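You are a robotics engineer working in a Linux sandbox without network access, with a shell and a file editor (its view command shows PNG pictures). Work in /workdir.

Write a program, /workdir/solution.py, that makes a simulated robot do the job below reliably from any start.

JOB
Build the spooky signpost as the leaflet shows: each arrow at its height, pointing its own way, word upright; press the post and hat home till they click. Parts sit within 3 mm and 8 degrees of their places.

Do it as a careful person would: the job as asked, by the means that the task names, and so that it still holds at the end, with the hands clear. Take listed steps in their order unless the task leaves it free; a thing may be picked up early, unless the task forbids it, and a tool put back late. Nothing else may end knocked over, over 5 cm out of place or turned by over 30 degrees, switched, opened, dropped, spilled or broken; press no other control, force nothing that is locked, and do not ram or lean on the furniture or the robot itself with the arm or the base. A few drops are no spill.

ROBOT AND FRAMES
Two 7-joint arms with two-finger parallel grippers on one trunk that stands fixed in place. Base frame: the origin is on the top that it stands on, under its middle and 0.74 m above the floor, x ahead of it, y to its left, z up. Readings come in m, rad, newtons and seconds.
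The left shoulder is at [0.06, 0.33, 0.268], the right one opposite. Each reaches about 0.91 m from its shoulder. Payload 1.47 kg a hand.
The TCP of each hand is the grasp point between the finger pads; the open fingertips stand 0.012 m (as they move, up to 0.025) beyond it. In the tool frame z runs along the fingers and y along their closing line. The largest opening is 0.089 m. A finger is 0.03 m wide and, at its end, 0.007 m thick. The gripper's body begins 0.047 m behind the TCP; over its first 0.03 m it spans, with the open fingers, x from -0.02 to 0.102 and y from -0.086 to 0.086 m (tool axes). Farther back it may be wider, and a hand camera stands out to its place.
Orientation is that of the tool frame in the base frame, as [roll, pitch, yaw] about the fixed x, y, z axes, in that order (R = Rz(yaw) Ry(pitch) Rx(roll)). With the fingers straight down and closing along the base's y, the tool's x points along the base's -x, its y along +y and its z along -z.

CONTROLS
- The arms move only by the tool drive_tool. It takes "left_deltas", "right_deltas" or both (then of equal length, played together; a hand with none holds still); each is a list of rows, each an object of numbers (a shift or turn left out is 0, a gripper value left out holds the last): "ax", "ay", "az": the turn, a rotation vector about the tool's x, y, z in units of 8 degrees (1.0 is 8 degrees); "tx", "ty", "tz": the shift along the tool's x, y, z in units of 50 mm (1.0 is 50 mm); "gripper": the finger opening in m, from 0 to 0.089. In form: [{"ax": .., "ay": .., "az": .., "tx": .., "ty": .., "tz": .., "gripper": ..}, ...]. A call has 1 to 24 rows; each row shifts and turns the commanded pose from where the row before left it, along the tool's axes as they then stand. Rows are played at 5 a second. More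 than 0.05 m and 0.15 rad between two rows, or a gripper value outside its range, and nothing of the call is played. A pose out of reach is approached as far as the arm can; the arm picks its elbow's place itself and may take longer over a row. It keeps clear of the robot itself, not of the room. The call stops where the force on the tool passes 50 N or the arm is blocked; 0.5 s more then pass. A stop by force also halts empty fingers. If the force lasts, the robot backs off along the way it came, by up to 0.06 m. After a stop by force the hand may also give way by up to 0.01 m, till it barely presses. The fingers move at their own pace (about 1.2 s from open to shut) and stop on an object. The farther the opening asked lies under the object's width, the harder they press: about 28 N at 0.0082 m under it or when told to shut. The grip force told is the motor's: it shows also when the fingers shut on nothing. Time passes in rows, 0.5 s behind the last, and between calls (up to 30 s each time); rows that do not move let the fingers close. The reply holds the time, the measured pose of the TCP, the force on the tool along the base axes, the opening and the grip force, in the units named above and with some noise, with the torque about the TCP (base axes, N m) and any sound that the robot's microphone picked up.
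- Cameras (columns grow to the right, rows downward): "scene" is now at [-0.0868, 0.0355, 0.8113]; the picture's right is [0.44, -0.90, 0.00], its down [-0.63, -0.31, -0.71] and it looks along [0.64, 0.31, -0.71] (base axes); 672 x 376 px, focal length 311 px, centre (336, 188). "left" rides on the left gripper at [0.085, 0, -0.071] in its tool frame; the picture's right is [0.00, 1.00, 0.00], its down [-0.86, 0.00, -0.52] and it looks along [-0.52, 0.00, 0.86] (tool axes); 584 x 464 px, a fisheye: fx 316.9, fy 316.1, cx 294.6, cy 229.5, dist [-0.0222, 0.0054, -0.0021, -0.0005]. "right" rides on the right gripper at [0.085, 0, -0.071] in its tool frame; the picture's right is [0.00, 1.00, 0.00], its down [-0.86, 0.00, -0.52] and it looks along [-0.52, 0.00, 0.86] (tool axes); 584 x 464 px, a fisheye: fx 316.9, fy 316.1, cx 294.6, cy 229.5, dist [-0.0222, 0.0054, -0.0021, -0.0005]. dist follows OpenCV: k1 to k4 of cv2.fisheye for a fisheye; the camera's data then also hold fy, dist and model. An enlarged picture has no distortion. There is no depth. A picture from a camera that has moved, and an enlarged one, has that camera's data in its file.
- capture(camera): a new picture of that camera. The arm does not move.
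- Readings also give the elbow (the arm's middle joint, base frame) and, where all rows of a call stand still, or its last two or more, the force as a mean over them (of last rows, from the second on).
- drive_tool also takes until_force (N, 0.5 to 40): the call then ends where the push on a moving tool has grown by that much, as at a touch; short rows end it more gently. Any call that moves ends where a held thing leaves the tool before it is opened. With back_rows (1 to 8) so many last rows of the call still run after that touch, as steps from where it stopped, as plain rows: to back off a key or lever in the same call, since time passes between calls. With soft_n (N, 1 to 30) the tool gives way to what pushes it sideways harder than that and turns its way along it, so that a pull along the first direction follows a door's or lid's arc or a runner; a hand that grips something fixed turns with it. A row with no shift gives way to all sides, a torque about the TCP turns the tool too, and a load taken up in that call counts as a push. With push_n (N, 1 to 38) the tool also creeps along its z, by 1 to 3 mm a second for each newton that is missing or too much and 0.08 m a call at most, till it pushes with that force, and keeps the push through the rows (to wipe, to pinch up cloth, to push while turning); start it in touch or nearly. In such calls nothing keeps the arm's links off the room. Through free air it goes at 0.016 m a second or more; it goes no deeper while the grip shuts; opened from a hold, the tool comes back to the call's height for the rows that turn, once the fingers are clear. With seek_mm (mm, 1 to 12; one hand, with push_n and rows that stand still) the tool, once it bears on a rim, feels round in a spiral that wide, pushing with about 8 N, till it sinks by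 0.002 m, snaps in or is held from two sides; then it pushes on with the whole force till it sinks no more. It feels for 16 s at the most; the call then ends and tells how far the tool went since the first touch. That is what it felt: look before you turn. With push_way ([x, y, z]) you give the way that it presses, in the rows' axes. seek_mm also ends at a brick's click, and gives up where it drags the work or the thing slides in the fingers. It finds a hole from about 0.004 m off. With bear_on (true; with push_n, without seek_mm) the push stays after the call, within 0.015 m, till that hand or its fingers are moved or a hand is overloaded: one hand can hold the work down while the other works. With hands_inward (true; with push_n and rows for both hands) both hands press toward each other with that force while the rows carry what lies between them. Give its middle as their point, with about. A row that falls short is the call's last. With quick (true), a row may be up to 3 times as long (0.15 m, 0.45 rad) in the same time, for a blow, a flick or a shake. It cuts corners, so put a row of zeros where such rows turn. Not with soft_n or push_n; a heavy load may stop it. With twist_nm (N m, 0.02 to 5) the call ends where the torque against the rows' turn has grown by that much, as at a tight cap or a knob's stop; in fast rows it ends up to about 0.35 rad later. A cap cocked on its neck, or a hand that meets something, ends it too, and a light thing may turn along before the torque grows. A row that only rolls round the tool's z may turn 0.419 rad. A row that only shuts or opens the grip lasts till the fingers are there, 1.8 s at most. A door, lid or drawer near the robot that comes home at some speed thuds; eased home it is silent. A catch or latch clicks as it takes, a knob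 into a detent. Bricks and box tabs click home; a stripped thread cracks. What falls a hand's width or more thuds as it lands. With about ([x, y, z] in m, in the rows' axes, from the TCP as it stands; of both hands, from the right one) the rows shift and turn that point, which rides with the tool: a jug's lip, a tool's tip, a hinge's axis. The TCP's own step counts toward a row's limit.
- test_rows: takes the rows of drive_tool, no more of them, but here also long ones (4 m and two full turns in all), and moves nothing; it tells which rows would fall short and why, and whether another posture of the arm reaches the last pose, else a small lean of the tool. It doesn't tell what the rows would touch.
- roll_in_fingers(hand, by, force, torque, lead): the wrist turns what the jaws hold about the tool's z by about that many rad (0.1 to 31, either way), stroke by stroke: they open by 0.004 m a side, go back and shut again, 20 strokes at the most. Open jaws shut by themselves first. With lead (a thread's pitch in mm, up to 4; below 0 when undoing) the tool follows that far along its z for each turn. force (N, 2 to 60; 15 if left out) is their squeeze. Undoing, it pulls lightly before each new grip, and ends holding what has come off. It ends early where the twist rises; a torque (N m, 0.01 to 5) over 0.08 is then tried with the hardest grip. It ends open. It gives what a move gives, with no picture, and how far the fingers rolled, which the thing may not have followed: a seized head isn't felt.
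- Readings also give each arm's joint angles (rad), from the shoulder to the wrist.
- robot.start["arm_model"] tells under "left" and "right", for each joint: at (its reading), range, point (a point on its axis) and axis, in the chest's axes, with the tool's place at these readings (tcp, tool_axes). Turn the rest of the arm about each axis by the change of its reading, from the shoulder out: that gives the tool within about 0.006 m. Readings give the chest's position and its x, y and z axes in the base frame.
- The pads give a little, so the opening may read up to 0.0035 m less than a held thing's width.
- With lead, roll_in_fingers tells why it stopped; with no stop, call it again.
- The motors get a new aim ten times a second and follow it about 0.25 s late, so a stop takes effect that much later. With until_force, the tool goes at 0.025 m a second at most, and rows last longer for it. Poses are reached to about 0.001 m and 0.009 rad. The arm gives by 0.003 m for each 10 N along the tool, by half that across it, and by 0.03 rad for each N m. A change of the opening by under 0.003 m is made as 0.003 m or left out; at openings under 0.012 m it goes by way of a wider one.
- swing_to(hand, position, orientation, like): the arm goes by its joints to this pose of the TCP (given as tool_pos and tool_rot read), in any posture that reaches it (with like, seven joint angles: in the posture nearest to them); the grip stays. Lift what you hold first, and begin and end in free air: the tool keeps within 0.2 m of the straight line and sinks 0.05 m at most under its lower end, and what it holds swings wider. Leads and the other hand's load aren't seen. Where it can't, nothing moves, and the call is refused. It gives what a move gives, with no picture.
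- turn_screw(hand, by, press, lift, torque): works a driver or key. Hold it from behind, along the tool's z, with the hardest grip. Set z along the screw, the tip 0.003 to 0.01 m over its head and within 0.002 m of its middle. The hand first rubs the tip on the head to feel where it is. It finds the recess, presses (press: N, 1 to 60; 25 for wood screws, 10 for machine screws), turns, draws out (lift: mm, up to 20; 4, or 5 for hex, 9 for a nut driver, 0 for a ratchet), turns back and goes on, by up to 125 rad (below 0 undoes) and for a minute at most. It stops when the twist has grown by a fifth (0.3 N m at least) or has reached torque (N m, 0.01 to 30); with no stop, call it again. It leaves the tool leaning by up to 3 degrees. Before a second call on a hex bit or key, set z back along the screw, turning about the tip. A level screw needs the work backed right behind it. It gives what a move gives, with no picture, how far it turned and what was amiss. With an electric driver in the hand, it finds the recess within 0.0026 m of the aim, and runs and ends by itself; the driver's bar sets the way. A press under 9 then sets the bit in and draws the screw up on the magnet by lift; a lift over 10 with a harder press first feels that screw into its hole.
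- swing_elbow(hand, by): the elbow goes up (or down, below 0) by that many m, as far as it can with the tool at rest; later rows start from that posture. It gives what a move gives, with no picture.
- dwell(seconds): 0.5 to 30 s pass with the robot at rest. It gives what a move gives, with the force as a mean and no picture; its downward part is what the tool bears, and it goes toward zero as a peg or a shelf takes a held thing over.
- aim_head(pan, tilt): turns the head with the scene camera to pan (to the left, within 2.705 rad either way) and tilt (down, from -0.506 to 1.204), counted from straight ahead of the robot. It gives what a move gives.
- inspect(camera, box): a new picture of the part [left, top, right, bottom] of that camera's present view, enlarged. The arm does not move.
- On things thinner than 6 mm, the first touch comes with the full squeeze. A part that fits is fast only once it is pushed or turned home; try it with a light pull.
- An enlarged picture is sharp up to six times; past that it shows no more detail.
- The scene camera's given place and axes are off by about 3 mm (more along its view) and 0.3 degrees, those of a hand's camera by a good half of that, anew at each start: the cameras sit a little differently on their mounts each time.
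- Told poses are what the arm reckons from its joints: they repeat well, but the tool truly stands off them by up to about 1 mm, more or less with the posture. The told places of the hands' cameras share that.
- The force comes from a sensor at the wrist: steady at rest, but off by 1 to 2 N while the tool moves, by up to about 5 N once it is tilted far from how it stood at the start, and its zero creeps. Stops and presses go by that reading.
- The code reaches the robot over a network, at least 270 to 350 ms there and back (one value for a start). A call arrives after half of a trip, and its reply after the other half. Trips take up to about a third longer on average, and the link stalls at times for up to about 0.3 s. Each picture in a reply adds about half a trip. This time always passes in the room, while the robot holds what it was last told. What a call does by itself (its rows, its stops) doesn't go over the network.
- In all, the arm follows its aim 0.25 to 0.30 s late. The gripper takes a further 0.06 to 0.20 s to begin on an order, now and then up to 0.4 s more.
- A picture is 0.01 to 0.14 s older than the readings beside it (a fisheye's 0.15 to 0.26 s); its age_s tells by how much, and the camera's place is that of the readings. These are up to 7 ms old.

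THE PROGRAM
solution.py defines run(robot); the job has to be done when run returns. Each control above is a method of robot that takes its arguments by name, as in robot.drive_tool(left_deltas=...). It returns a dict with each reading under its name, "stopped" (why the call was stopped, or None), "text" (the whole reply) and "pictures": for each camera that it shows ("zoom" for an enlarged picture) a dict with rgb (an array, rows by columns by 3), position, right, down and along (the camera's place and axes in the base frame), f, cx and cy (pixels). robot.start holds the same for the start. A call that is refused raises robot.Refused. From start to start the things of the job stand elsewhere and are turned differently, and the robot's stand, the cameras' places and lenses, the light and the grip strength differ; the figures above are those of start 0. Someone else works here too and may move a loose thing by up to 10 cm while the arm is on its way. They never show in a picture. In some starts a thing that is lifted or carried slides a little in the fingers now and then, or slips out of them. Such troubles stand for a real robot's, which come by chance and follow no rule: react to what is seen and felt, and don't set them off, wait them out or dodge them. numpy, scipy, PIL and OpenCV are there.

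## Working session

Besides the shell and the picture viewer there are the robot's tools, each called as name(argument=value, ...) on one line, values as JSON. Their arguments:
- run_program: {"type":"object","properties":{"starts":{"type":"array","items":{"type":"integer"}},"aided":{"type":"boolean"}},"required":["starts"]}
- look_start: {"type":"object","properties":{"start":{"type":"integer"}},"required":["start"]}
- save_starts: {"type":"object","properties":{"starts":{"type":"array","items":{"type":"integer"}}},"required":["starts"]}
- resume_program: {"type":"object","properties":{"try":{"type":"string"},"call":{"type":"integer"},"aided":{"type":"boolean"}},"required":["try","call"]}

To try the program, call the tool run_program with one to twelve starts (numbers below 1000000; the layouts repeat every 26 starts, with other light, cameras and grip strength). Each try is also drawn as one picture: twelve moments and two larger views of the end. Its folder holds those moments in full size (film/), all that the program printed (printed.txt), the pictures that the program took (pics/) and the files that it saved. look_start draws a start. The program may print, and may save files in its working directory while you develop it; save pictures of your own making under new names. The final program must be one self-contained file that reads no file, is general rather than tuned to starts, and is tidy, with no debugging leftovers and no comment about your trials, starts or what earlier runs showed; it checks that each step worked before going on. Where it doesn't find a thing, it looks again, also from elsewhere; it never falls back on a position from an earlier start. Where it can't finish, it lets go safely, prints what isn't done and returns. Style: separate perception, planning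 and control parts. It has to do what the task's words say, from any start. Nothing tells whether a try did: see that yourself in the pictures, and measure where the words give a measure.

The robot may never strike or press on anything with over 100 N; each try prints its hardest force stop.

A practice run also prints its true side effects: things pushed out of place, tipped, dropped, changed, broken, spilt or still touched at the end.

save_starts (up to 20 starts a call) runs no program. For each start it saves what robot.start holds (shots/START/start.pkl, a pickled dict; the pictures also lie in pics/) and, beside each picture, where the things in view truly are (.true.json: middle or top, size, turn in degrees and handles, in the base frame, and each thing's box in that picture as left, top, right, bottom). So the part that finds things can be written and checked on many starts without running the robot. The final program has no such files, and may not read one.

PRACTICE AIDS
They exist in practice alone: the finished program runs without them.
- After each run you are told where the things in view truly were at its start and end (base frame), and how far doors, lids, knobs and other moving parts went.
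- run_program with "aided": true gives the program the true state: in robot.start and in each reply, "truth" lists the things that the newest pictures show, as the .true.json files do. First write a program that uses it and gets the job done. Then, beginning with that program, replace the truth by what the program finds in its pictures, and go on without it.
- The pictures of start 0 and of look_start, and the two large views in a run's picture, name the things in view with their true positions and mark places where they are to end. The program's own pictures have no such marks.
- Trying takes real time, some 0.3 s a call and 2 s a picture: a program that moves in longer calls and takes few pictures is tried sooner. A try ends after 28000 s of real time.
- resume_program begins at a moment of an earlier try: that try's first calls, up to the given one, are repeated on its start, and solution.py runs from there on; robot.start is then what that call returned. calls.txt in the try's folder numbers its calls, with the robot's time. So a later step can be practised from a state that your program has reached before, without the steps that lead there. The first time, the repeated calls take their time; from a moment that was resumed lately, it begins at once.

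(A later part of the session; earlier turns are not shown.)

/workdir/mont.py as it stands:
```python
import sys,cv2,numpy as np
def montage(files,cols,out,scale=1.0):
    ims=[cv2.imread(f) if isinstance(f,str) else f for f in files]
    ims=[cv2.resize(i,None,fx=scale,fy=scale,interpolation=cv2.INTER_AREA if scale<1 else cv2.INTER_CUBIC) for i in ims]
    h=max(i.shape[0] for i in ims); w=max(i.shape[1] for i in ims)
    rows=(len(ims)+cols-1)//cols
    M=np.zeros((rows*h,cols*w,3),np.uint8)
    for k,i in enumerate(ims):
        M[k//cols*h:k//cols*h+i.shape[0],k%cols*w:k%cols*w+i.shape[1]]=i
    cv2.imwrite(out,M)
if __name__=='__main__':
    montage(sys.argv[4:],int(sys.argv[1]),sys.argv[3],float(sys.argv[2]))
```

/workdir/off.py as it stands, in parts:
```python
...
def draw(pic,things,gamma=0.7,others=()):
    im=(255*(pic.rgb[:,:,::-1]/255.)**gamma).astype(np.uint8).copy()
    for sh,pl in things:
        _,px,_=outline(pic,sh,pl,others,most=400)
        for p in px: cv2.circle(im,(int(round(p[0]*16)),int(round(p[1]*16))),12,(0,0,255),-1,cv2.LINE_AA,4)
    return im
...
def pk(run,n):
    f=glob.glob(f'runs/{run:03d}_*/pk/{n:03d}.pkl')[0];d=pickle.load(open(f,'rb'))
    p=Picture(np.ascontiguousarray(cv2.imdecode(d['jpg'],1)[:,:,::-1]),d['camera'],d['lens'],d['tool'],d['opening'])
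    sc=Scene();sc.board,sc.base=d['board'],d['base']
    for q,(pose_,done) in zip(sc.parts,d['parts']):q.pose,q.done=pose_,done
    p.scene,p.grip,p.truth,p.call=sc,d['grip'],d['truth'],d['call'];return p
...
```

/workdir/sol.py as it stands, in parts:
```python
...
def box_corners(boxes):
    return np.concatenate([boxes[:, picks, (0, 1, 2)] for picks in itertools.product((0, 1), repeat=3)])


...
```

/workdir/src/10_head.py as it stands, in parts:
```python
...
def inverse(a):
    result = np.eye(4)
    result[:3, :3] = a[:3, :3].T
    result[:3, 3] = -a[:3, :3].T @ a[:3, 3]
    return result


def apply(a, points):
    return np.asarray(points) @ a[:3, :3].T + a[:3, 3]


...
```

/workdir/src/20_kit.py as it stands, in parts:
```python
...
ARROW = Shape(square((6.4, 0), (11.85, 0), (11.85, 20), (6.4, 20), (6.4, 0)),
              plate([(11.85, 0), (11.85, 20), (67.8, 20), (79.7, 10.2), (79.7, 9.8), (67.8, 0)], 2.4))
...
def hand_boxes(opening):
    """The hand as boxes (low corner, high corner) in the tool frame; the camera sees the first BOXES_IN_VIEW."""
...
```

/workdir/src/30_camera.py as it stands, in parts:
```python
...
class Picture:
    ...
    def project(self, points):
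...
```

```bash
cd /workdir && grep -v "picture #" runs/019_start55/log.txt | cut -c1-170 | head -190
```

```text
  10.0 c4 find_board 0.73 [533.6 436.1   0. ] ypr[44.3 -0.  -0. ]  (3.1s)
  21.9 c14 find moss 0.75[530.4 433.7  20.5] (0.3s)
  21.9 c14   locate in note_loose_parts 0.81 [390.2 403.8   6. ] ypr[43.8  0.3  0.2] ERR[-4.2 -0.  -0. ] tilt 0.4/0.0
  21.9 c14 find white 0.87[792.1 421.3  18.3] (0.9s)
  21.9 c14 find green 0.85[381.1 286.8  18. ] (1.0s)
  21.9 c14 find tan 0.94[644.2 387.9  11. ] 0.83[568.7 313.   11. ] 0.74[488.9 324.3  11. ] (0.9s)
  21.9 c14 find purple 0.77[690.9 483.6  16. ] (0.9s)
  21.9 c14 find orange 0.84[503.6 140.7  18.6] (2.2s)
  21.9 c14 find yellow 0.85[641.9 534.2  16. ] (0.8s)
  21.9 c14 find black 0.76[767.6 480.7  32. ] (0.4s)
  51.0 c25 calibrate mount [-1.2 -1.8  3.5] ypr[-0.  -0.2 -0.1] base 0.82 ERR[-0.4  2.1 -0.5] tilt 0.1/0.0 (0.3s)
  51.0 c25 ===== post
  56.5 c28 locate_loose 0.92 [394.7 404.1   5.9] ypr[44.5  0.1 -0.2] ERR[-0.3  0.4 -0.1] tilt 0.2/0.0 (0.1s)
  56.5 c28 choose_pick w12 open 28 tilt 0 cost 0.0 inpart [  0.    0.  166.6] ypr[180.   0. 180.] (0.4s)
  68.7 c34 look_again True [394.7 404.3   6.1] ypr[45.   0.1 -0.2] ERR[-0.5  0.6  0.1] tilt 0.2/0.0 (0.1s)
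  68.7 c34 choose_pick w12 open 28 tilt 0 cost 0.0 inpart [  0.    0.  166.6] ypr[180.   0. 180.] (0.2s)
  84.7 c44   drive 1 {} pos [394.3 404.7 172.6] F [-0.2 -0.1  0.2] w 12.0  
  84.7 c44 grasp None (1.2s)
  88.2 c47 locate_held 0.86 change [-1.7  0.7 -0.9] ypr[ 0.3  0.5 -0.2] ERR[-1.4  2.2 -1.4] tilt 0.5/0.0 (0.3s)
  88.2 c47 plan_delivery final True slide 0 tilt 0 (0.0s)
  92.4 c50 locate_held 0.85 change [0.  0.1 0. ] ypr[ 0.1 -0.   0. ] ERR[-0.8  2.  -0.9] tilt 0.4/0.0 (0.1s)
  92.4 c51   locate in look_at_mouth group 0.95 shift[ 0.1 -0.1 -0. ] turn -0.02
  92.4 c51 look_at_mouth True post ERR[-0.3  2.1 -0.6] tilt 0.0/0.0 (0.1s)
 100.5 c56 give_way at [-0.2 -0.2 14. ] F [ 0.  -0.2  0. ] (0.0s)
 103.6 c58 give_way at [ 0.  -0.4 13.2] F [-0.6 -0.3  5.3] (0.0s)
 104.9 c59   drive 4 {'until_force': 2.0} pos [532.8 435.7 194.6] F [-0.2  0.   0.9] w 12.0 STOP the force on the tool changed by as much as was as 
 106.4 c60 give_way at [-0.4 -0.6 13.2] F [-0.1 -0.1  0.4] (0.0s)
 108.2 c61   drive 4 {'until_force': 6.6} pos [533.5 436.3 194.6] F [ 0.1 -0.2  0.8] w 12.0 STOP the force on the tool changed by as much as was as 
 109.7 c62 give_way at [ 0.1 -0.1 13.2] F [-0.1 -0.2  0.5] (0.0s)
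 127.1 c63   drive 6 {'push_n': 10, 'seek_mm': 4, 'push_way': [0.01, -0.0, 1.0]} pos [534.8 436.2 192.9] F [-0.4 -1.7  9.1] w 12.0  
 127.1 c63      ["left joints allow a turn about the tool's z of: [2.094, -4.014]", 'the left tool went since the first touch: [0.0007, 0.0002, -0.0014]']
 128.5 c64 lower False at [-0.8  0.3 25.9] slide 0 (0.1s)
 128.5 c64 plan_delivery final True slide 0 tilt 0 (0.0s)
 130.9 c67 locate_held 0.84 change [2.7 0.3 1.5] ypr[-0.4 -1.   0.1] ERR[-0.7  2.3 -1.6] tilt 1.1/2.0 (0.3s)
 130.9 c68   locate in look_at_mouth group 0.96 shift[ 0.3  0.2 -0. ] turn -0.02
 130.9 c68 look_at_mouth True post ERR[-0.1  1.3 -0.6] tilt 0.0/0.0 (0.1s)
 141.7 c75 give_way at [ 0.3 -0.1 13.9] F [-0.1  0.2  0. ] (0.0s)
 145.8 c78 give_way at [ 0.7 -0.  12.7] F [-1.3 -0.1  5.6] (0.0s)
 147.2 c79   drive 4 {'until_force': 2.0} pos [533.7 436.5 192.3] F [-0.3  0.   0. ] w 12.0 STOP the force on the tool changed by as much as was as 
 148.6 c80 give_way at [ 0.5 -0.1 12.5] F [-0.3 -0.1  0. ] (0.0s)
 152.8 c83 give_way at [-0.1 -0.3 12.1] F [-1.2 -0.2  5.3] (0.0s)
 154.1 c84   drive 4 {'until_force': 2.0} pos [533.3 436.3 192. ] F [-0.1 -0.3  0.4] w 12.0 STOP the force on the tool changed by as much as was as 
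 155.5 c85 give_way at [ 0.2 -0.7 12.2] F [ 0.3 -0.7  0.9] (0.0s)
 159.5 c86   drive 6 {'push_n': 10, 'seek_mm': 4, 'push_way': [-0.01, -0.0, 1.0]} pos [534.2 435.3 180.3] F [-0.4 -0.1  0.9] w 12.0 STOP it sank and bears again, or is he
 159.5 c86      ["left joints allow a turn about the tool's z of: [2.094, -4.014]", 'the left tool went since the first touch: [0.0003, -0.0012, -0.0121]', 'stopped in ro
 163.0 c89 give_way at [ 1.5 -1.5  0.2] F [-1.3 -0.2  5.4] (0.0s)
 166.5 c92 give_way at [ 1.6 -1.6  0.1] F [-1.7 -0.3  8.3] (0.0s)
 170.0 c95 give_way at [ 1.6 -1.3  0.1] F [-2.2 -0.3 11.4] (0.0s)
 173.5 c98 give_way at [ 2.3 -1.7 -0.1] F [-2.4 -0.5 15.5] (0.0s)
 177.1 c101 give_way at [ 2.4 -1.5 -0.2] F [-2.3 -1.  18.1] (0.0s)
 180.6 c104 give_way at [ 3.  -2.2 -0.9] F [-2.1 -1.4 20.7] (0.0s)
 181.6 c105   drive 1 {} pos [535.7 434.7 177. ] F [-2.3 -1.8 21.8] w 12.0  HEARD snap
 184.1 c107 give_way at [ 2.4 -2.  -3.2] F [-1.9 -1.8 21.4] (0.0s)
 185.5 c108 lower True at [ 1.7 -1.9 -3.1] slide 0 (0.1s)
 187.0 c109 fit True (1.5s)
 191.6 c112   locate in look_at_signpost group 0.85 shift[ 0.9  0.2 -0. ] turn -0.02
 191.6 c113   locate in look_at_seat 0.92 [533.6 435.7  13.9] ypr[43.8 -0.   0. ] ERR[-0.4  1.6 -0.1] tilt 0.0/0.0
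 191.6 c113 look_at_seat [-0.   0.3 -0.1] ypr[-0.3 -0.   0. ]ERR[-0.4  1.6 -0.1] tilt 0.0/0.0 (0.3s)
 191.6 c113 check True (0.3s)
 191.6 c113 ===== pumpkin
 197.0 c116 locate_loose 0.98 [790.9 424.    6.1] ypr[27.2 -0.  -0.1] ERR[-1.2  3.  -0.6] tilt 0.1/0.0 (0.2s)
 197.0 c116 choose_pick w27 open 43 tilt 10 cost 0.7 inpart [ 9.6  0.  28.7] ypr[180. -10. 180.] (0.3s)
 204.4 c119 look_again True [790.4 424.5   6.2] ypr[28.5  0.3  4.6] ERR[-1.1  2.6 -0.4] tilt 4.6/0.0 (0.1s)
 204.4 c119 choose_pick w27 open 43 tilt 11 cost 1.1 inpart [ 9.8  0.  29.9] ypr[180. -10. 180.] (0.3s)
 216.0 c125   drive 1 {} pos [783.2 418.   36.2] F [-0.5  0.2  0.6] w 27.2  
 216.0 c125 grasp None (1.0s)
 219.3 c128 locate_held 0.98 change [-1.5  2.   0.5] ypr[-0.6  0.6  4.2] ERR[-0.3  1.8  0.1] tilt 0.1/0.0 (0.3s)
 219.3 c128 plan_delivery final True slide 0 tilt 10 (0.0s)
 229.0 c134 locate_held 0.98 change [0. 0. 0.] ypr[-0.  -0.1  0.1] ERR[-0.7  1.9  0.1] tilt 0.2/0.0 (0.2s)
 229.0 c135   locate in look_at_mouth group 0.92 shift[-0.2 -0.  -0. ] turn -0.10
 229.0 c135 look_at_mouth True post ERR[-0.4  1.5 -0.6] tilt 0.0/0.0 (0.1s)
 237.2 c140 give_way at [0.4 0.  6.4] F [ 0.2 -0.1  0.1] (0.0s)
 240.2 c142 give_way at [0.5 0.4 2.3] F [0.1 0.  0.1] (0.0s)
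 242.9 c144 give_way at [0.9 0.4 0.3] F [ 0.  -0.2  0.6] (0.0s)
 242.9 c144 lower True at [0.9 0.4 0.3] slide 0 (0.0s)
 244.2 c145 fit True (0.7s)
 254.8 c150   locate in look_at_signpost group 0.89 shift[-0.7 -0.5 -0. ] turn 0.04
 254.8 c151   locate in look_at_seat 0.95 [576.6 444.2  28.7] ypr[43.4  0.4 -0.3] ERR[-1.4  1.3  0.1] tilt 0.5/0.0
 254.8 c151 look_at_seat [-0.2  0.1  0.7] ypr[-0.6  0.4 -0.3]ERR[-1.4  1.3  0.1] tilt 0.5/0.0 (0.5s)
 254.8 c151 check True (0.5s)
 254.8 c151 ===== green arrow
 262.5 c155 locate_loose 0.93 [412.1 308.8   7. ] ypr[-145.    -0.3   -0.2] ERR[0.4 1.3 1.1] tilt 0.4/0.0 (0.3s)
 262.5 c155 choose_pick w5 open 21 tilt 0 cost 1.3 inpart [46.   0.  26.1] ypr[180.   0. 180.] (0.7s)
 266.7 c158 look_again True [411.8 308.5   6.6] ypr[-145.1   -0.6   -0.2] ERR[0.1 1.1 0.9] tilt 0.6/0.0 (0.1s)
 266.7 c158 choose_pick w5 open 21 tilt 1 cost 1.3 inpart [46.   0.  26.1] ypr[180.   0. 180.] (0.2s)
 277.9 c164   drive 1 {} pos [374.4 282.   33.5] F [-0.3  0.1  0.5] w 4.8  
 277.9 c164 grasp None (1.7s)
 281.2 c167 locate_held 0.82 change [-1.1  1.2 -0.1] ypr[-0.4  0.1 -0.2] ERR[-0.3  1.2  0.7] tilt 1.0/0.0 (0.1s)
 281.2 c167 plan_delivery final True slide 15 tilt 0 (0.0s)
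 286.4 c170 locate_held 0.82 change [-0.  -0.  -0.1] ypr[ 0.3 -0.1  0.1] ERR[-0.3  1.9  1.3] tilt 0.3/1.0 (0.2s)
 286.4 c171   locate in look_at_mouth group 0.97 shift[0.7 0.  0. ] turn -0.07
 286.4 c171 look_at_mouth True post ERR[-0.6  1.2 -0.1] tilt 0.0/0.0 (0.1s)
 297.0 c178 give_way at [ -0.1   0.2 120. ] F [ 0.  -0.2  0. ] (0.0s)
 301.1 c181 give_way at [  0.3  -0.1 116.6] F [ 1.2 -1.2  1.3] (0.0s)
 305.2 c184 give_way at [  0.8  -0.1 112.3] F [ 2.6 -0.6  1.2] (0.0s)
 309.4 c187 give_way at [  1.3  -0.6 108.5] F [ 0.9 -0.8  0. ] (0.0s)
 313.7 c190 give_way at [ 1.3 -0.7 83.3] F [2.6 0.5 1.1] (0.0s)
 317.0 c192 give_way at [ 1.3 -0.6 58.2] F [ 0.2 -0.3  0.1] (0.0s)
 320.2 c194 give_way at [ 1.6 -0.8 33.2] F [ 0.  -0.   0.4] (0.0s)
 323.3 c196 give_way at [ 1.9 -0.7 14.9] F [-0.1 -0.1  0.2] (0.0s)
 323.3 c196 lower True at [ 1.9 -0.7 14.9] slide 15 (0.1s)
 324.8 c197   drive 1 {} pos [500.4 402.7 113.3] F [-0.6 -0.2  0.4] w 14.0  
 324.8 c197 fit True (0.9s)
 332.6 c201   locate in look_at_signpost group 0.84 shift[-0.8 -0.  -0. ] turn 0.00
 332.6 c202   locate in look_at_seat 0.90 [533.1 435.4  72.5] ypr[-135.4    1.     0.5] ERR[-1.2  1.6  0.9] tilt 1.1/1.0
 332.6 c202 look_at_seat [-0.5  0.2  0.6] ypr[0.9 0.9 0.5]ERR[-1.2  1.6  0.9] tilt 1.1/1.0 (0.4s)
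 332.6 c202 check True (0.4s)
 332.6 c202 ===== first ring
 340.0 c206 locate_loose 0.97 [491.7 326.9   6.1] ypr[-0.   0.2 -0.3] ERR[-0.3  2.   0.1] tilt 0.3/0.0 (0.1s)
 340.0 c206 choose_pick w27 open 43 tilt 0 cost 0.9 inpart [ 0.   0.  26.1] ypr[180.   0. 180.] (0.5s)
 349.8 c210 look_again True [491.7 326.8   5.9] ypr[-0.  0. -0.] ERR[-0.3  1.8 -0.1] tilt 0.0/0.0 (0.2s)
 349.8 c210 choose_pick w27 open 43 tilt 0 cost 0.9 inpart [ 0.   0.  26.1] ypr[180.   0. 180.] (0.4s)
 361.4 c216   drive 1 {} pos [492.  327.1  32.4] F [-0.4  0.   0.6] w 26.8  
 361.4 c216 grasp None (1.8s)
 364.7 c219 locate_held 0.96 change [-0.9  1.3  0.1] ypr[ 0.  -0.1  0.6] ERR[-0.6  1.5 -0.5] tilt 0.4/0.0 (0.3s)
 364.7 c219 plan_delivery final True slide 40 tilt 1 (0.0s)
 379.8 c225 locate_held 0.91 change [ 0. -0. -0.] ypr[-0.  -0.1 -0. ] ERR[-0.5  2.  -0.2] tilt 0.2/0.0 (0.2s)
 379.8 c226   locate in look_at_mouth group 0.96 shift[ 0.3  0.4 -0. ] turn -0.05
 379.8 c226 look_at_mouth True post ERR[-1.   1.5 -0.1] tilt 0.0/0.0 (0.2s)
 388.0 c231 give_way at [-0.2 -0.1 99.8] F [-0.1  0.1  0.1] (0.0s)
 391.1 c233 give_way at [-0.3  0.1 96.4] F [-0.1  0.1  0.1] (0.0s)
 394.2 c235 give_way at [-0.2 -0.1 91.6] F [-0.2  0.   0. ] (0.0s)
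 397.2 c237 give_way at [ 0.   0.  88.4] F [0. 0. 0.] (0.0s)
 400.5 c239 give_way at [-0.2  0.1 63. ] F [-0.1 -0.2  0. ] (0.0s)
 403.8 c241 give_way at [-0.3 -0.1 40.6] F [0.2 0.  0.1] (0.0s)
 403.8 c241 lower True at [-0.3 -0.1 40.6] slide 40 (0.0s)
 405.1 c242 fit True (1.3s)
 410.6 c246   locate in look_at_signpost group 0.75 shift[ 0.  -0.5 -0. ] turn -0.04
 410.6 c247   locate in look_at_seat 0.94 [533.  435.1  92.5] ypr[43.6 -1.7 -0.4] ERR[-0.1  1.1  0.5] tilt 1.7/2.0
 410.6 c247 look_at_seat [0.  0.1 0.6] ypr[ 0.  -1.6 -0.5]ERR[-0.1  1.1  0.5] tilt 1.7/2.0 (0.4s)
 410.6 c247 check True (0.4s)
 410.6 c247 ===== purple arrow
 419.3 c252 locate_loose 0.96 [667.6 461.6   6. ] ypr[44.1  0.1 -0.5] ERR[-1.1  2.3 -0. ] tilt 0.5/0.0 (0.1s)
 419.3 c252 choose_pick w24 open 40 tilt 1 cost 0.4 inpart [ 0.   0.  26.3] ypr[  0.   0. 180.] (0.2s)
 426.1 c256 look_again True [667.6 461.8   6.1] ypr[44.2 -0.2 -0.2] ERR[-1.2  2.5  0.2] tilt 0.3/0.0 (0.1s)
 426.1 c256 choose_pick w24 open 40 tilt 0 cost 0.4 inpart [ 0.   0.  26.3] ypr[  0.   0. 180.] (0.1s)
 439.6 c264   drive 1 {} pos [667.  462.3  32.6] F [-0.4  0.   0.5] w 24.0  
 439.6 c264 grasp None (0.9s)
 442.9 c267 locate_held 0.80 change [ 0.6 -1.2 -0.2] ypr[ 0.4 -1.  -0.2] ERR[-0.6  2.4  0.2] tilt 1.0/0.0 (0.4s)
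 442.9 c267 plan_delivery final True slide 30 tilt 1 (0.0s)
 452.4 c272 locate_held 0.82 change [-0.  -0.  -0.1] ypr[-0.1 -0.2 -0. ] ERR[-0.8  2.   0.4] tilt 0.2/1.0 (0.1s)
 452.4 c273   locate in look_at_mouth group 0.97 shift[-0.1  0.5  0. ] turn 0.22
 452.4 c273 look_at_mouth True post ERR[-1.1  1.6 -0.1] tilt 0.0/0.0 (0.2s)
 460.5 c278 give_way at [-0.2  0.  89.9] F [-0.2  0.   0.1] (0.0s)
 464.6 c281 give_way at [ 0.4 -0.7 86.8] F [ 1.5 -1.5  1.8] (0.0s)
 466.5 c282   drive 4 {'until_force': 5.2} pos [534.4 434.9 213.5] F [ 0.2 -1.8 -0.5] w 24.0 STOP the force on the tool changed by as much as was as 
 469.0 c284 give_way at [ 0.5 -0.7 86.5] F [ 0.7 -0.9  1. ] (0.0s)
 473.1 c287 give_way at [ 0.1 -1.2 81.7] F [ 0.4 -2.3  0.2] (0.0s)
 477.2 c290 give_way at [ 0.2 -1.7 78. ] F [ 0.1 -1.1  0.6] (0.0s)
 480.5 c292 give_way at [ 0.4 -1.7 52.9] F [ 0.  -0.2  0.2] (0.0s)
 483.8 c294 give_way at [ 0.5 -1.5 29.8] F [-0.4 -0.2 -0.1] (0.0s)
 483.8 c294 lower True at [ 0.5 -1.5 29.8] slide 30 (0.1s)
 485.0 c295 fit True (1.2s)
 494.2 c300   locate in look_at_signpost group 0.69 shift[ 0.4 -0.2 -0. ] turn -0.18
 494.2 c301   locate in look_at_seat 0.91 [532.7 435.4 103. ] ypr[-45.7   1.9   1. ] ERR[-0.5  0.8  0.8] tilt 2.2/2.0
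 494.2 c301 look_at_seat [-0.4 -0.4  1.1] ypr[0.7 1.9 0.9]ERR[-0.5  0.8  0.8] tilt 2.2/2.0 (0.4s)
 494.2 c301 check True (0.4s)
 494.2 c301 ===== second ring
 501.5 c305 locate_loose 0.99 [645.4 390.2   6. ] ypr[-0.  -0.4  0.2] ERR[-0.6  2.2  0. ] tilt 0.4/0.0 (0.1s)
 501.5 c305 choose_pick w27 open 43 tilt 0 cost 0.9 inpart [ 0.   0.  26.1] ypr[180.   0. 180.] (0.5s)
 509.8 c308 look_again True [645.2 389.8   6.4] ypr[-0.   0.   0.1] ERR[-0.8  1.8  0.4] tilt 0.1/0.0 (0.2s)
 509.8 c308 choose_pick w27 open 43 tilt 0 cost 0.9 inpart [ 0.   0.  26.1] ypr[180.   0. 180.] (0.4s)
 522.9 c315   drive 1 {} pos [645.2 389.8  32.7] F [-0.3 -0.1  0.6] w 26.8  
 522.9 c315 grasp None (1.7s)
 526.1 c318 locate_held 0.96 change [-1.9  1.2 -0.6] ypr[-0.  -0.2 -0.3] ERR[-0.8  1.5 -0.1] tilt 0.5/0.0 (0.2s)
 526.1 c318 plan_delivery final True slide 10 tilt 0 (0.0s)
 531.4 c321 locate_held 0.94 change [0. 0. 0.] ypr[-0.  0. -0.] ERR[-0.4  1.9 -0.5] tilt 0.1/0.0 (0.2s)
 531.4 c322   locate in look_at_mouth group 0.90 shift[-0.4  0.7 -0. ] turn 0.01
 531.4 c322 look_at_mouth True post ERR[-1.1  2.1 -0.1] tilt 0.0/0.0 (0.1s)
 542.0 c329 give_way at [ 0.1 -0.2 69.9] F [0.2 0.1 0.2] (0.0s)
 545.1 c331 give_way at [-0.3 -0.3 66.4] F [0.4 0.2 0. ] (0.0s)
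 549.2 c334 give_way at [-0.5 -1.4 62.1] F [-0.5 -1.6  3.8] (0.0s)
 552.3 c336 give_way at [-0.6 -1.5 58.2] F [ 0.1 -0.3 -0.2] (0.0s)
 555.5 c338 give_way at [-0.3 -1.4 33.6] F [ 0.3 -0.1  0.1] (0.0s)
 558.8 c340 give_way at [-0.6 -1.4  9.6] F [0.2 0.  0. ] (0.0s)
 558.8 c340 lower True at [-0.6 -1.4  9.6] slide 10 (0.1s)
 560.1 c341 fit True (0.9s)
 569.0 c346   locate in look_at_signpost group 0.72 shift[ 0.1 -0.6 -0. ] turn -0.08
 569.0 c347   locate in look_at_seat 0.97 [533.  435.5 122.1] ypr[43.6 -0.4  1.5] ERR[0.1 1.4 0.1] tilt 1.6/2.0
 569.0 c347 look_at_seat [-0.   0.1  0.1] ypr[-0.  -0.4  1.5]ERR[0.1 1.4 0.1] tilt 1.6/2.0 (0.5s)
 569.0 c347 check True (0.5s)
 569.0 c347 ===== orange arrow
 574.0 c350 locate_loose 0.94 [483.8 120.5   3. ] ypr[47.5 -9.6 -0.1] ERR[-0.7  0.9  1.5] tilt 9.6/9.0 (0.3s)
 574.0 c350 choose_pick w24 open 40 tilt 0 cost 0.4 inpart [ 2.8  0.  26.1] ypr[  0.  10. 180.] (0.2s)
 583.2 c354 look_again True [484.3 120.8   2. ] ypr[ 47.5 -10.    0. ] ERR[-0.3  1.2  0.8] tilt 10.0/9.0 (0.2s)
 583.2 c354 choose_pick w24 open 40 tilt 0 cost 0.4 inpart [ 2.8  0.  26.1] ypr[  0.  10. 180.] (0.2s)
 596.7 c362   drive 1 {} pos [483.6 119.5  28.5] F [-0.4 -0.1  0.6] w 24.0  
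 596.7 c362 grasp None (1.0s)
 599.6 c365 locate_held 0.81 change [ 1.3 -1.6 -0.2] ypr[ 0.1 -0.3 -0.3] ERR[0.8 1.6 1. ] tilt 9.9/9.0 (0.4s)
 599.6 c365 plan_delivery final True slide 5 tilt 10 (0.0s)
```

```bash
cd /workdir && grep -v "picture #" runs/019_start55/log.txt | cut -c1-150 | tail -n +191 | grep -v "choose_pick\|plan_deliv\|locate in" | tail -42; echo ------53; grep -v "picture #" runs/019_start53/log.txt | cut -c1-170 | sed -n '/green arrow/,$p' | head -40
```

```text
 717.9 c441 give_way at [-0.6 -0.8  5.5] F [ 0.1 -0.   0.2] (0.0s)
 717.9 c441 lower True at [-0.6 -0.8  5.5] slide 5 (0.0s)
 719.4 c442 fit True (1.1s)
 724.3 c446 look_at_seat [-0.   0.1  0.6] ypr[-0.   1.8 -0.1]ERR[-0.5  0.9  0.5] tilt 1.8/2.0 (0.4s)
 724.3 c446 check True (0.4s)
 724.3 c446 ===== yellow arrow
 734.8 c451 locate_loose 0.97 [618.4 512.3   5.9] ypr[44.  -0.2  0.8] ERR[-1.1  1.7  0. ] tilt 0.9/0.0 (0.1s)
 738.7 c453 look_again True [618.5 512.2   6.2] ypr[44.1  0.   1.1] ERR[-1.1  1.7  0.2] tilt 1.1/0.0 (0.1s)
 753.7 c462   drive 1 {} pos [643.1 535.5  32.6] F [-0.5 -0.3  0.8] w 4.8  
 753.7 c462 grasp None (1.2s)
 757.0 c465 locate_held 0.72 change [ 1.9 -1.6  0.4] ypr[ 0.3 -1.3 -0.1] ERR[-0.2  2.6  1.5] tilt 1.4/1.0 (0.2s)
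 765.2 c469 locate_held 0.72 change [ 0.1  0.1 -0.1] ypr[-0.  -0.1  0. ] ERR[-1.6  3.1  1. ] tilt 0.2/1.0 (0.1s)
 765.2 c470 look_at_mouth True post ERR[-0.7  1.5 -0.1] tilt 0.0/0.0 (0.1s)
 773.5 c475 give_way at [ 0.4  0.  30.4] F [0.  0.2 0. ] (0.0s)
 777.6 c478 give_way at [ 0.4  0.2 27. ] F [-0.7  1.2  1.1] (0.0s)
 781.8 c481 give_way at [ 0.1  1.  22.9] F [0.2 2.8 1.2] (0.0s)
 784.9 c483 give_way at [-0.   1.  18.4] F [ 0.   0.3 -0.2] (0.0s)
 787.9 c485 give_way at [0.3 0.7 0.3] F [-0.5  0.7  1.7] (0.0s)
 787.9 c485 lower True at [0.3 0.7 0.3] slide 0 (0.1s)
 789.7 c486   drive 1 {} pos [508.8 459.4 187.3] F [-0.5  0.   0.7] w 14.0  
 789.7 c486 fit True (1.0s)
 794.8 c490 look_at_seat [-0.1 -0.4  0.5] ypr[ 0.2  2.3 -0.4]ERR[0.1 1.1 0.1] tilt 2.3/2.0 (0.4s)
 794.8 c490 check True (0.4s)
 794.8 c490 ===== hat
 803.8 c495 locate_loose 0.92 [767.4 482.    6. ] ypr[-0.  -0.1 -0.1] ERR[-0.7  2.1  0. ] tilt 0.2/0.0 (0.1s)
 811.0 c498 look_again True [767.3 482.    6.1] ypr[-0.   0.1  0. ] ERR[-0.6  2.   0.1] tilt 0.1/0.0 (0.1s)
 824.0 c505   drive 1 {} pos [775.5 484.1  35.5] F [-0.5  0.   0.6] w 25.6  
 824.0 c505 grasp None (1.6s)
 827.3 c508 locate_held 0.83 change [-0.6  1.3 -0.1] ypr[ 0.  -0.2  0.1] ERR[-1.6  1.3 -0.4] tilt 0.3/0.0 (0.2s)
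 837.3 c513 locate_held 0.85 change [-0.1  0.   0.1] ypr[ 0. -0.  0.] ERR[-0.6  2.5 -0.5] tilt 0.1/0.0 (0.1s)
 837.3 c514 look_at_mouth True post ERR[-0.8  2.2 -0.1] tilt 0.0/0.0 (0.1s)
 848.1 c521 give_way at [-0.   0.2 10.2] F [0.1 0.1 0.1] (0.0s)
 851.1 c523 give_way at [0.4 0.3 6. ] F [0.  0.1 0. ] (0.0s)
 855.3 c526 give_way at [-0.3 -0.4  2.3] F [-1.1 -1.   1.7] (0.0s)
 858.0 c528 give_way at [-0.  -0.3  1.6] F [-0.3 -0.3  4.7] (0.0s)
 859.3 c529   drive 2 {'until_force': 2.3} pos [531.1 427.9 212.4] F [-0.8 -0.9  1.7] w 25.6 STOP the force on the tool changed by as much as was as H
 861.8 c531 give_way at [-0.3 -0.5  1. ] F [-1.1 -0.8  0.5] (0.0s)
 862.8 c532 lower True at [-0.3 -0.5  1. ] slide 0 (0.1s)
 864.3 c533 fit True (0.9s)
 870.8 c538 look_at_seat [ 0.2 -0.1  1.4] ypr[ 0.  -0.2 -0.3]ERR[-0.5  0.9  0.4] tilt 0.3/0.0 (0.4s)
 870.8 c538 check True (0.4s)
 874.4 c540 end; cpu 42, wall v 0.468
------53
 228.0 c137 ===== green arrow
 233.3 c140 locate_loose 0.92 [331.1 262.8   6.1] ypr[-28.9   0.2  -0. ] ERR[-0.2 -1.7  0. ] tilt 0.2/0.0 (0.1s)
 233.3 c140 choose_pick w5 open 21 tilt 0 cost 1.3 inpart [46.   0.  26.1] ypr[  0.   0. 180.] (0.6s)
 236.5 c142 look_again True [331.  262.9   6. ] ypr[-29.    0.2  -0. ] ERR[-0.3 -1.6 -0.1] tilt 0.2/0.0 (0.1s)
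 236.5 c142 choose_pick w5 open 21 tilt 0 cost 1.3 inpart [46.   0.  26.1] ypr[  0.   0. 180.] (0.2s)
 250.1 c150   drive 1 {} pos [371.3 240.6  32.1] F [ 0.  -0.5 -0.3] w 4.8  
 250.1 c150 grasp None (1.2s)
 253.1 c153 locate_held 0.76 change [-2.   0.8 -2.4] ypr[-0.3  1.5 -1.5] ERR[-2.8  0.7 -3.5] tilt 2.8/0.0 (0.2s)
 253.1 c153 plan_delivery final True slide 20 tilt 2 (0.0s)
 259.7 c157 locate_held 0.77 change [-8.1  0.9 -7.6] ypr[-0.3 -9.6  1.9] ERR[ 9.1  7.4 -5.1] tilt 9.4/2.0 (0.1s)
 259.7 c158   locate in look_at_mouth group 0.86 shift[ 0.5  0.2 -0. ] turn -0.05
 259.7 c158 look_at_mouth True post ERR[-0.7 -1.3  0.1] tilt 0.6/0.0 (0.1s)
 259.7 c158 plan_delivery final True slide 0 tilt 9 (0.0s)
 264.7 c162 locate_held 0.80 change [ 0.  -0.1  0. ] ypr[ 0.1  0.1 -0.1] ERR[ 9.2  7.8 -3.5] tilt 0.4/8.0 (0.1s)
 264.7 c163   locate in look_at_mouth group 0.97 shift[ 0.5  0.3 -0. ] turn -0.20
 264.7 c163 look_at_mouth True post ERR[ 0.4 -0.6  0.1] tilt 0.6/0.0 (0.1s)
 274.1 c169 give_way at [  0.5  -0.  120.5] F [-0.1  0.2  0.1] (0.0s)
 277.2 c171 give_way at [  0.5   0.2 115.6] F [-0.4  0.5 -0.1] (0.0s)
 280.2 c173 give_way at [  0.6   0.4 112.1] F [-0.1  0.3 -0.2] (0.0s)
 284.3 c176 give_way at [  1.1   0.4 110.6] F [-1.8 -0.6  4.5] (0.0s)
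 286.0 c177   drive 3 {'until_force': 2.5} pos [458.2 304.6 209.6] F [ 0.   0.  -0.1] w 4.8 STOP the force on the tool changed by as much as was as 
 287.4 c178 give_way at [ -0.    0.8 110.3] F [0.1 0.1 0. ] (0.0s)
 290.1 c180 give_way at [  0.5   0.5 109.3] F [-0.4  0.2  2.6] (0.0s)
 293.8 c183 give_way at [  0.4   0.2 108.9] F [-1.7  0.   5.3] (0.0s)
 296.2 c185 give_way at [  0.4   0.2 108.8] F [-0.3  0.2  4.7] (0.0s)
 296.2 c185 lower True at [  0.4   0.2 108.8] slide 0 (0.0s)
 298.4 c186   drive 1 {} pos [457.7 304.6 208.2] F [-0.4 -0.2  0. ] w 13.9  HEARD thud, thud
 298.4 c186 fit True (0.9s)
 302.4 c189   locate in look_at_signpost group 0.79 shift[-1.2 -0.8 -0. ] turn 0.36
 302.4 c190   locate in look_at_seat 0.17 [501.3 345.1  72. ] ypr[-135.9    1.    -0.2] ERR[43.8 16.3 53.4] tilt 1.0/92.0
 302.4 c190   locate in look_at_seat 0.23 [502.  348.  125.3] ypr[-135.8    0.2    0.3] ERR[ 44.6  19.4 107.2] tilt 0.4/92.0
 310.5 c194   locate in look_at_signpost group 0.72 shift[-0.4 -0.2  0. ] turn -0.16
 310.5 c195   locate in look_at_seat 0.22 [500.9 344.6  72.8] ypr[-136.6   -0.1   -1. ] ERR[43.4 16.1 54.9] tilt 1.0/92.0
 310.5 c195   locate in look_at_seat 0.41 [499.9 345.3  80.1] ypr[-136.7    0.2   -0.4] ERR[42.2 17.  62. ] tilt 0.4/92.0
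 310.5 c195 look_at_seat None (1.5s)
 310.5 c195 check False (1.5s)
 314.2 c203   locate in note_signpost group 0.69 shift[-0.1 -0.  -0. ] turn 0.14
 314.2 c203 find green  (0.7s)
 314.2 c203 find tan 0.87[445.1  45.4  11. ] 0.85[323.5 189.    9.5] 0.84[692.3 248.7  10.3] (1.3s)
 314.2 c203 find purple 0.81[759.  358.4  16. ] (0.8s)
```

```bash
cd /workdir && python - <<'E'
import re
s=open('off.py').read()
s=s.replace("f=glob.glob(f'runs/{run:03d}_*/pk/{n:03d}.pkl')[0]","f=glob.glob((f'runs/{run:03d}_*' if isinstance(run,int) else 'runs/%03d_start%d'%run)+f'/pk/{n:03d}.pkl')[0]")
open('off.py','w').write(s)
E
grep -n "picture #" runs/019_start53/log.txt | awk '$3>="c140" && $3<="c190" && length($3)==4' | cut -c1-60; grep "picture" runs/019_start53/log.txt | sed -n 25,40p
```

```text
92: 233.3 c140 picture #29 (0.0s)
95: 236.5 c142 picture #30 (0.0s)
100: 253.1 c153 picture #31 (0.0s)
103: 259.7 c157 picture #32 (0.0s)
105: 259.7 c158 picture #33 (0.0s)
109: 264.7 c162 picture #34 (0.0s)
111: 264.7 c163 picture #35 (0.0s)
126: 302.4 c189 picture #36 (0.0s)
128: 302.4 c190 picture #37 (0.0s)
 202.3 c118 picture #25 (0.0s)
 202.3 c119 picture #26 (0.0s)
 228.0 c136 picture #27 (0.0s)
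 228.0 c137 picture #28 (0.0s)
 233.3 c140 picture #29 (0.0s)
 236.5 c142 picture #30 (0.0s)
 253.1 c153 picture #31 (0.0s)
 259.7 c157 picture #32 (0.0s)
 259.7 c158 picture #33 (0.0s)
 264.7 c162 picture #34 (0.0s)
 264.7 c163 picture #35 (0.0s)
 302.4 c189 picture #36 (0.0s)
 302.4 c190 picture #37 (0.0s)
 310.5 c194 picture #38 (0.0s)
 310.5 c195 picture #39 (0.0s)
 314.2 c197 picture #40 (0.0s)
```

```bash
cd /workdir && python - <<'E'
from off import *
R=(19,53)
ims=[]
for n,m in ((31,32),(32,33),(34,35)):
    p=pk(R,n);g=pk(R,m).grip[0]
    im=draw(p,[(ARROW,p.tool@inverse(g))],0.7);ims.append(im)
for n in (33,35,36): ims.append(draw(pk(R,n),[]))
montage(ims,3,'v/a.png',0.9)
E
```

```text
(no output)
```

View /workdir/v/a.png

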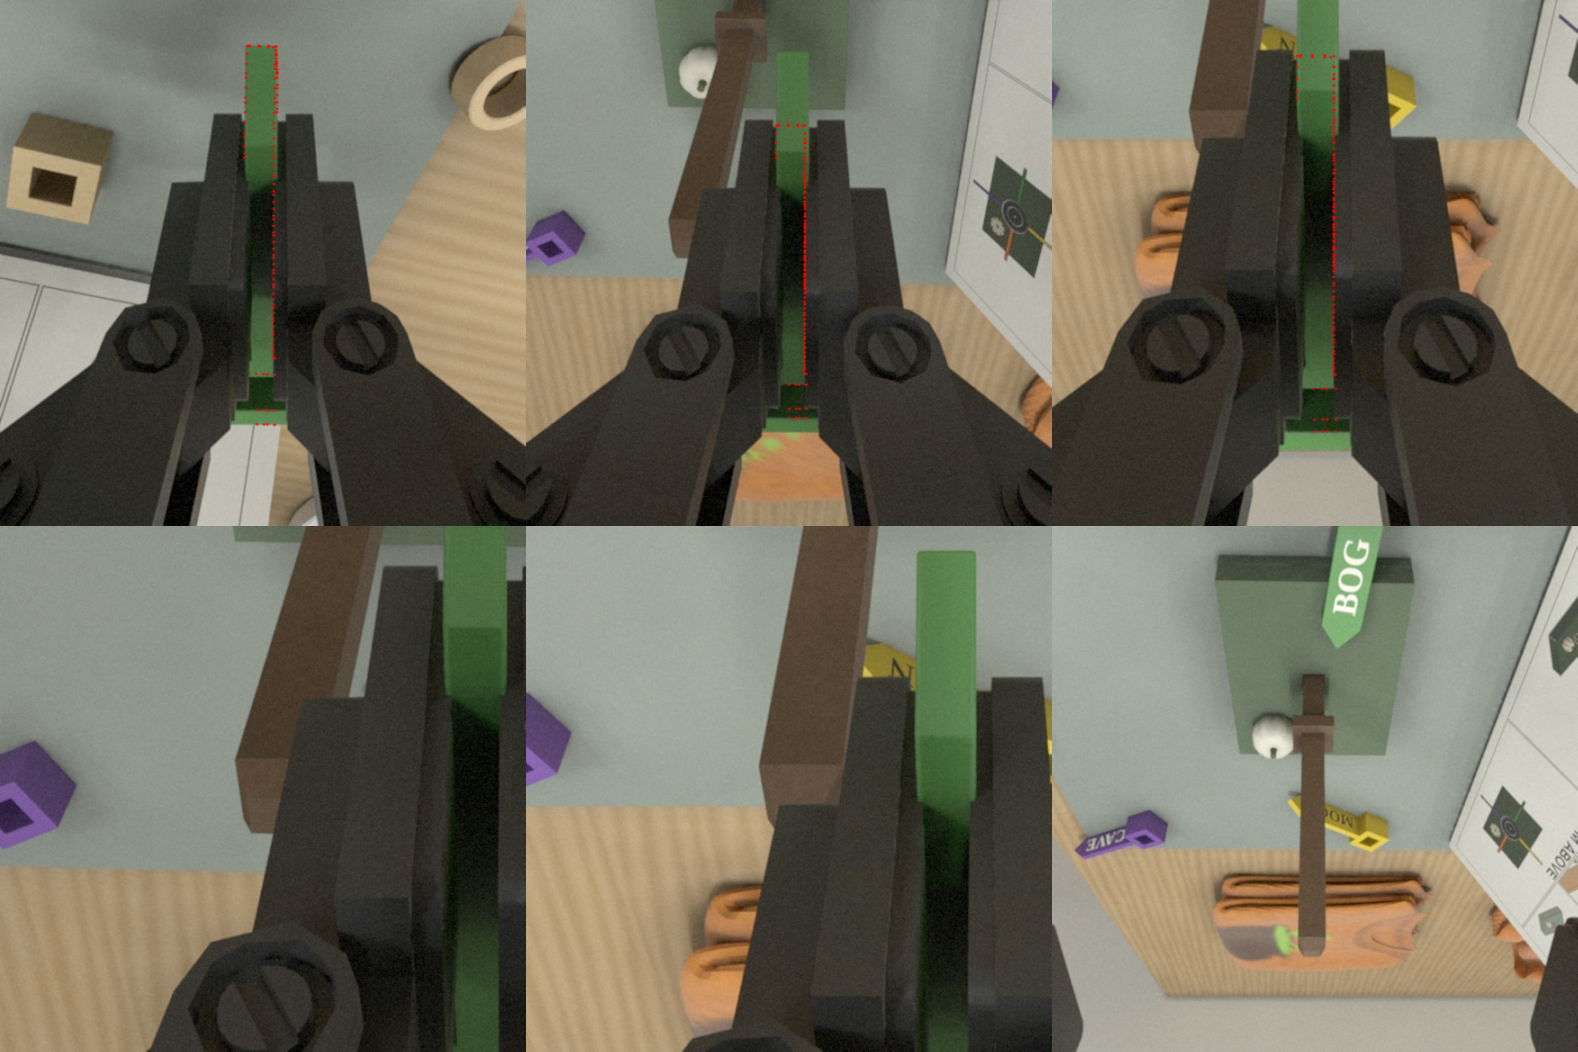

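```bash
cd /workdir && for s in 53 54 55 56; do echo == $s; grep -v "picture #" runs/019_start$s/log.txt | grep -A2 "calibrate\|grasp None" | grep "calibrate\|locate_held" | cut -c1-130; done; grep -h "calibrate\|grasp None" -A2 runs/017*/log.txt | grep "calibrate\|locate_held" | cut -c1-130; ls runs | tr '\n' ' '
```

```text
== 53
  48.6 c23 calibrate mount [ 2.8 -0.1  1.3] ypr[-0.1 -0.1 -0. ] base 0.74 ERR[-1.1 -1.6 -0.6] tilt 0.1/0.0 (0.4s)
  89.5 c47 locate_held 0.70 change [-0.3 -0.6 -0.1] ypr[-0. -0. -0.] ERR[-1.1 -1.6 -0. ] tilt 0.4/0.0 (0.4s)
 190.4 c112 locate_held 0.91 change [ 0.2 -0.4  0.1] ypr[-0.  -0.   0.1] ERR[-0.7 -1.6 -0.3] tilt 0.4/0.0 (0.2s)
 253.1 c153 locate_held 0.76 change [-2.   0.8 -2.4] ypr[-0.3  1.5 -1.5] ERR[-2.8  0.7 -3.5] tilt 2.8/0.0 (0.2s)
== 54
  52.7 c26 calibrate mount [-0.2  0.4 -2.8] ypr[-0.  -0.1 -0. ] base 0.78 ERR[-0.  -1.4 -0.6] tilt 0.0/0.0 (0.3s)
  88.3 c46 locate_held 0.83 change [ 0.9 -0.9 -2.7] ypr[-0.2  0.7  0. ] ERR[ 0.6 -0.6 -1.7] tilt 0.7/1.0 (0.3s)
 170.6 c107 locate_held 0.95 change [ 1.8 -0.8  0.9] ypr[-0.1  0.4 -0. ] ERR[ 0.7 -1.3 -0.1] tilt 0.1/0.0 (0.3s)
== 55
  51.0 c25 calibrate mount [-1.2 -1.8  3.5] ypr[-0.  -0.2 -0.1] base 0.82 ERR[-0.4  2.1 -0.5] tilt 0.1/0.0 (0.3s)
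  88.2 c47 locate_held 0.86 change [-1.7  0.7 -0.9] ypr[ 0.3  0.5 -0.2] ERR[-1.4  2.2 -1.4] tilt 0.5/0.0 (0.3s)
 219.3 c128 locate_held 0.98 change [-1.5  2.   0.5] ypr[-0.6  0.6  4.2] ERR[-0.3  1.8  0.1] tilt 0.1/0.0 (0.3s)
 281.2 c167 locate_held 0.82 change [-1.1  1.2 -0.1] ypr[-0.4  0.1 -0.2] ERR[-0.3  1.2  0.7] tilt 1.0/0.0 (0.1s)
 364.7 c219 locate_held 0.96 change [-0.9  1.3  0.1] ypr[ 0.  -0.1  0.6] ERR[-0.6  1.5 -0.5] tilt 0.4/0.0 (0.3s)
 442.9 c267 locate_held 0.80 change [ 0.6 -1.2 -0.2] ypr[ 0.4 -1.  -0.2] ERR[-0.6  2.4  0.2] tilt 1.0/0.0 (0.4s)
 526.1 c318 locate_held 0.96 change [-1.9  1.2 -0.6] ypr[-0.  -0.2 -0.3] ERR[-0.8  1.5 -0.1] tilt 0.5/0.0 (0.2s)
 599.6 c365 locate_held 0.81 change [ 1.3 -1.6 -0.2] ypr[ 0.1 -0.3 -0.3] ERR[0.8 1.6 1. ] tilt 9.9/9.0 (0.4s)
 688.4 c421 locate_held 0.97 change [-0.8  1.3 -0.3] ypr[ 0.  -0.7  0.1] ERR[-0.7  2.5 -0.4] tilt 0.5/0.0 (0.3s)
 757.0 c465 locate_held 0.72 change [ 1.9 -1.6  0.4] ypr[ 0.3 -1.3 -0.1] ERR[-0.2  2.6  1.5] tilt 1.4/1.0 (0.2s)
 827.3 c508 locate_held 0.83 change [-0.6  1.3 -0.1] ypr[ 0.  -0.2  0.1] ERR[-1.6  1.3 -0.4] tilt 0.3/0.0 (0.2s)
== 56
  49.7 c24 calibrate mount [ 1.  -1.4 -1.4] ypr[-0.1 -0.1 -0. ] base 0.83 ERR[-0.7  0.5 -0.6] tilt 0.1/0.0 (0.4s)
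  85.2 c44 locate_held 0.88 change [-1.7  0.  -0.5] ypr[ 0.2  0.3 -0.3] ERR[-1.3  0.2 -0.2] tilt 0.4/0.0 (0.1s)
 211.3 c136 locate_held 0.96 change [-1.5  1.3 -0.3] ypr[-0.6  1.   2.7] ERR[-0.6  0.4  0.1] tilt 0.3/0.0 (0.2s)
 383.0 c241 locate_held 0.78 change [ 2.2 -0.3 -0.6] ypr[-0.5  0.3  0.2] ERR[0.1 0.8 0.6] tilt 10.8/10.0 (0.2s)
 479.4 c303 locate_held 0.92 change [-1.   0.8 -0.8] ypr[ 0.  -0.3 -0. ] ERR[-1.3  0.7 -0.4] tilt 0.3/0.0 (0.3s)
 557.8 c352 locate_held 0.90 change [-1.   0.9 -0. ] ypr[-0.5  0.1 -0.2] ERR[-0.3  0.6  0.3] tilt 0.3/0.0 (0.1s)
 651.1 c404 locate_held 0.90 change [-0.6  1.  -0.6] ypr[ 0.1 -0.  -0.1] ERR[0.  0.6 0.2] tilt 0.4/0.0 (0.1s)
 742.7 c459 locate_held 0.92 change [-0.9  0.8 -0.3] ypr[0.  0.2 0.4] ERR[-1.2  0.4  0.3] tilt 0.1/0.0 (0.2s)
 825.3 c509 locate_held 0.84 change [ 2.5 -0.9  0.2] ypr[-0.6 -2.1 -0.1] ERR[-1.5  0.2  1.2] tilt 1.3/0.0 (0.4s)
 902.0 c557 locate_held 0.86 change [0.5 0.7 0.2] ypr[-0.   0.1 -0.4] ERR[-0.7  0.8 -0.1] tilt 18.2/18.0 (0.2s)
  53.7 c25 calibrate mount [ 2.  -1.8  3. ] ypr[-0.1 -0.1 -0.2] base 0.80 ERR[-0.5 -0.6 -0.5] tilt 0.1/0.0 (0.3s)
002_start1 004_start0 005_start0 006_start0 007_start0 008_start0 009_start0 010_start0 011_start0 012_start26 012_start27 012_start28 012_start29 013_start30 013_start31 013_start32 013_start33 013_start42 013_start43 013_start48 013_start50 014_start52 015_start52 016_start52 017_start52 018_start52 019_start53 019_start54 019_start55 019_start56 
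```

```bash
cd /workdir && grep "picture" runs/019_start55/log.txt | awk '$2=="c219"||$2=="c167"||$2=="c465"||$2=="c267"' ; cat > /tmp/t.py <<'E'
from off import *
R=(19,55)
import sys
ims=[]
for n in map(int,sys.argv[1:]):
    p=pk(R,n);im=draw(p,[],0.55)
    for b in hand_boxes(p.opening)[[0,5]]:
        c=box_corners(b[None]);px=p.project(apply(p.tool,c))
        for i,j in itertools.combinations(range(8),2):
            if np.sum(c[i]!=c[j])==1: cv2.line(im,tuple(px[i].round().astype(int)),tuple(px[j].round().astype(int)),(0,0,255),1)
    ims.append(im)
montage(ims,3,'v/a.png',0.9)
E
cp /tmp/t.py t_f.py; python t_f.py $(grep "picture" runs/019_start55/log.txt | awk '$2=="c219"||$2=="c167"||$2=="c267"{print substr($4,2)}')
```

```text
 281.2 c167 picture #33 (0.0s)
 364.7 c219 picture #40 (0.0s)
 442.9 c267 picture #47 (0.0s)
 757.0 c465 picture #75 (0.0s)
```

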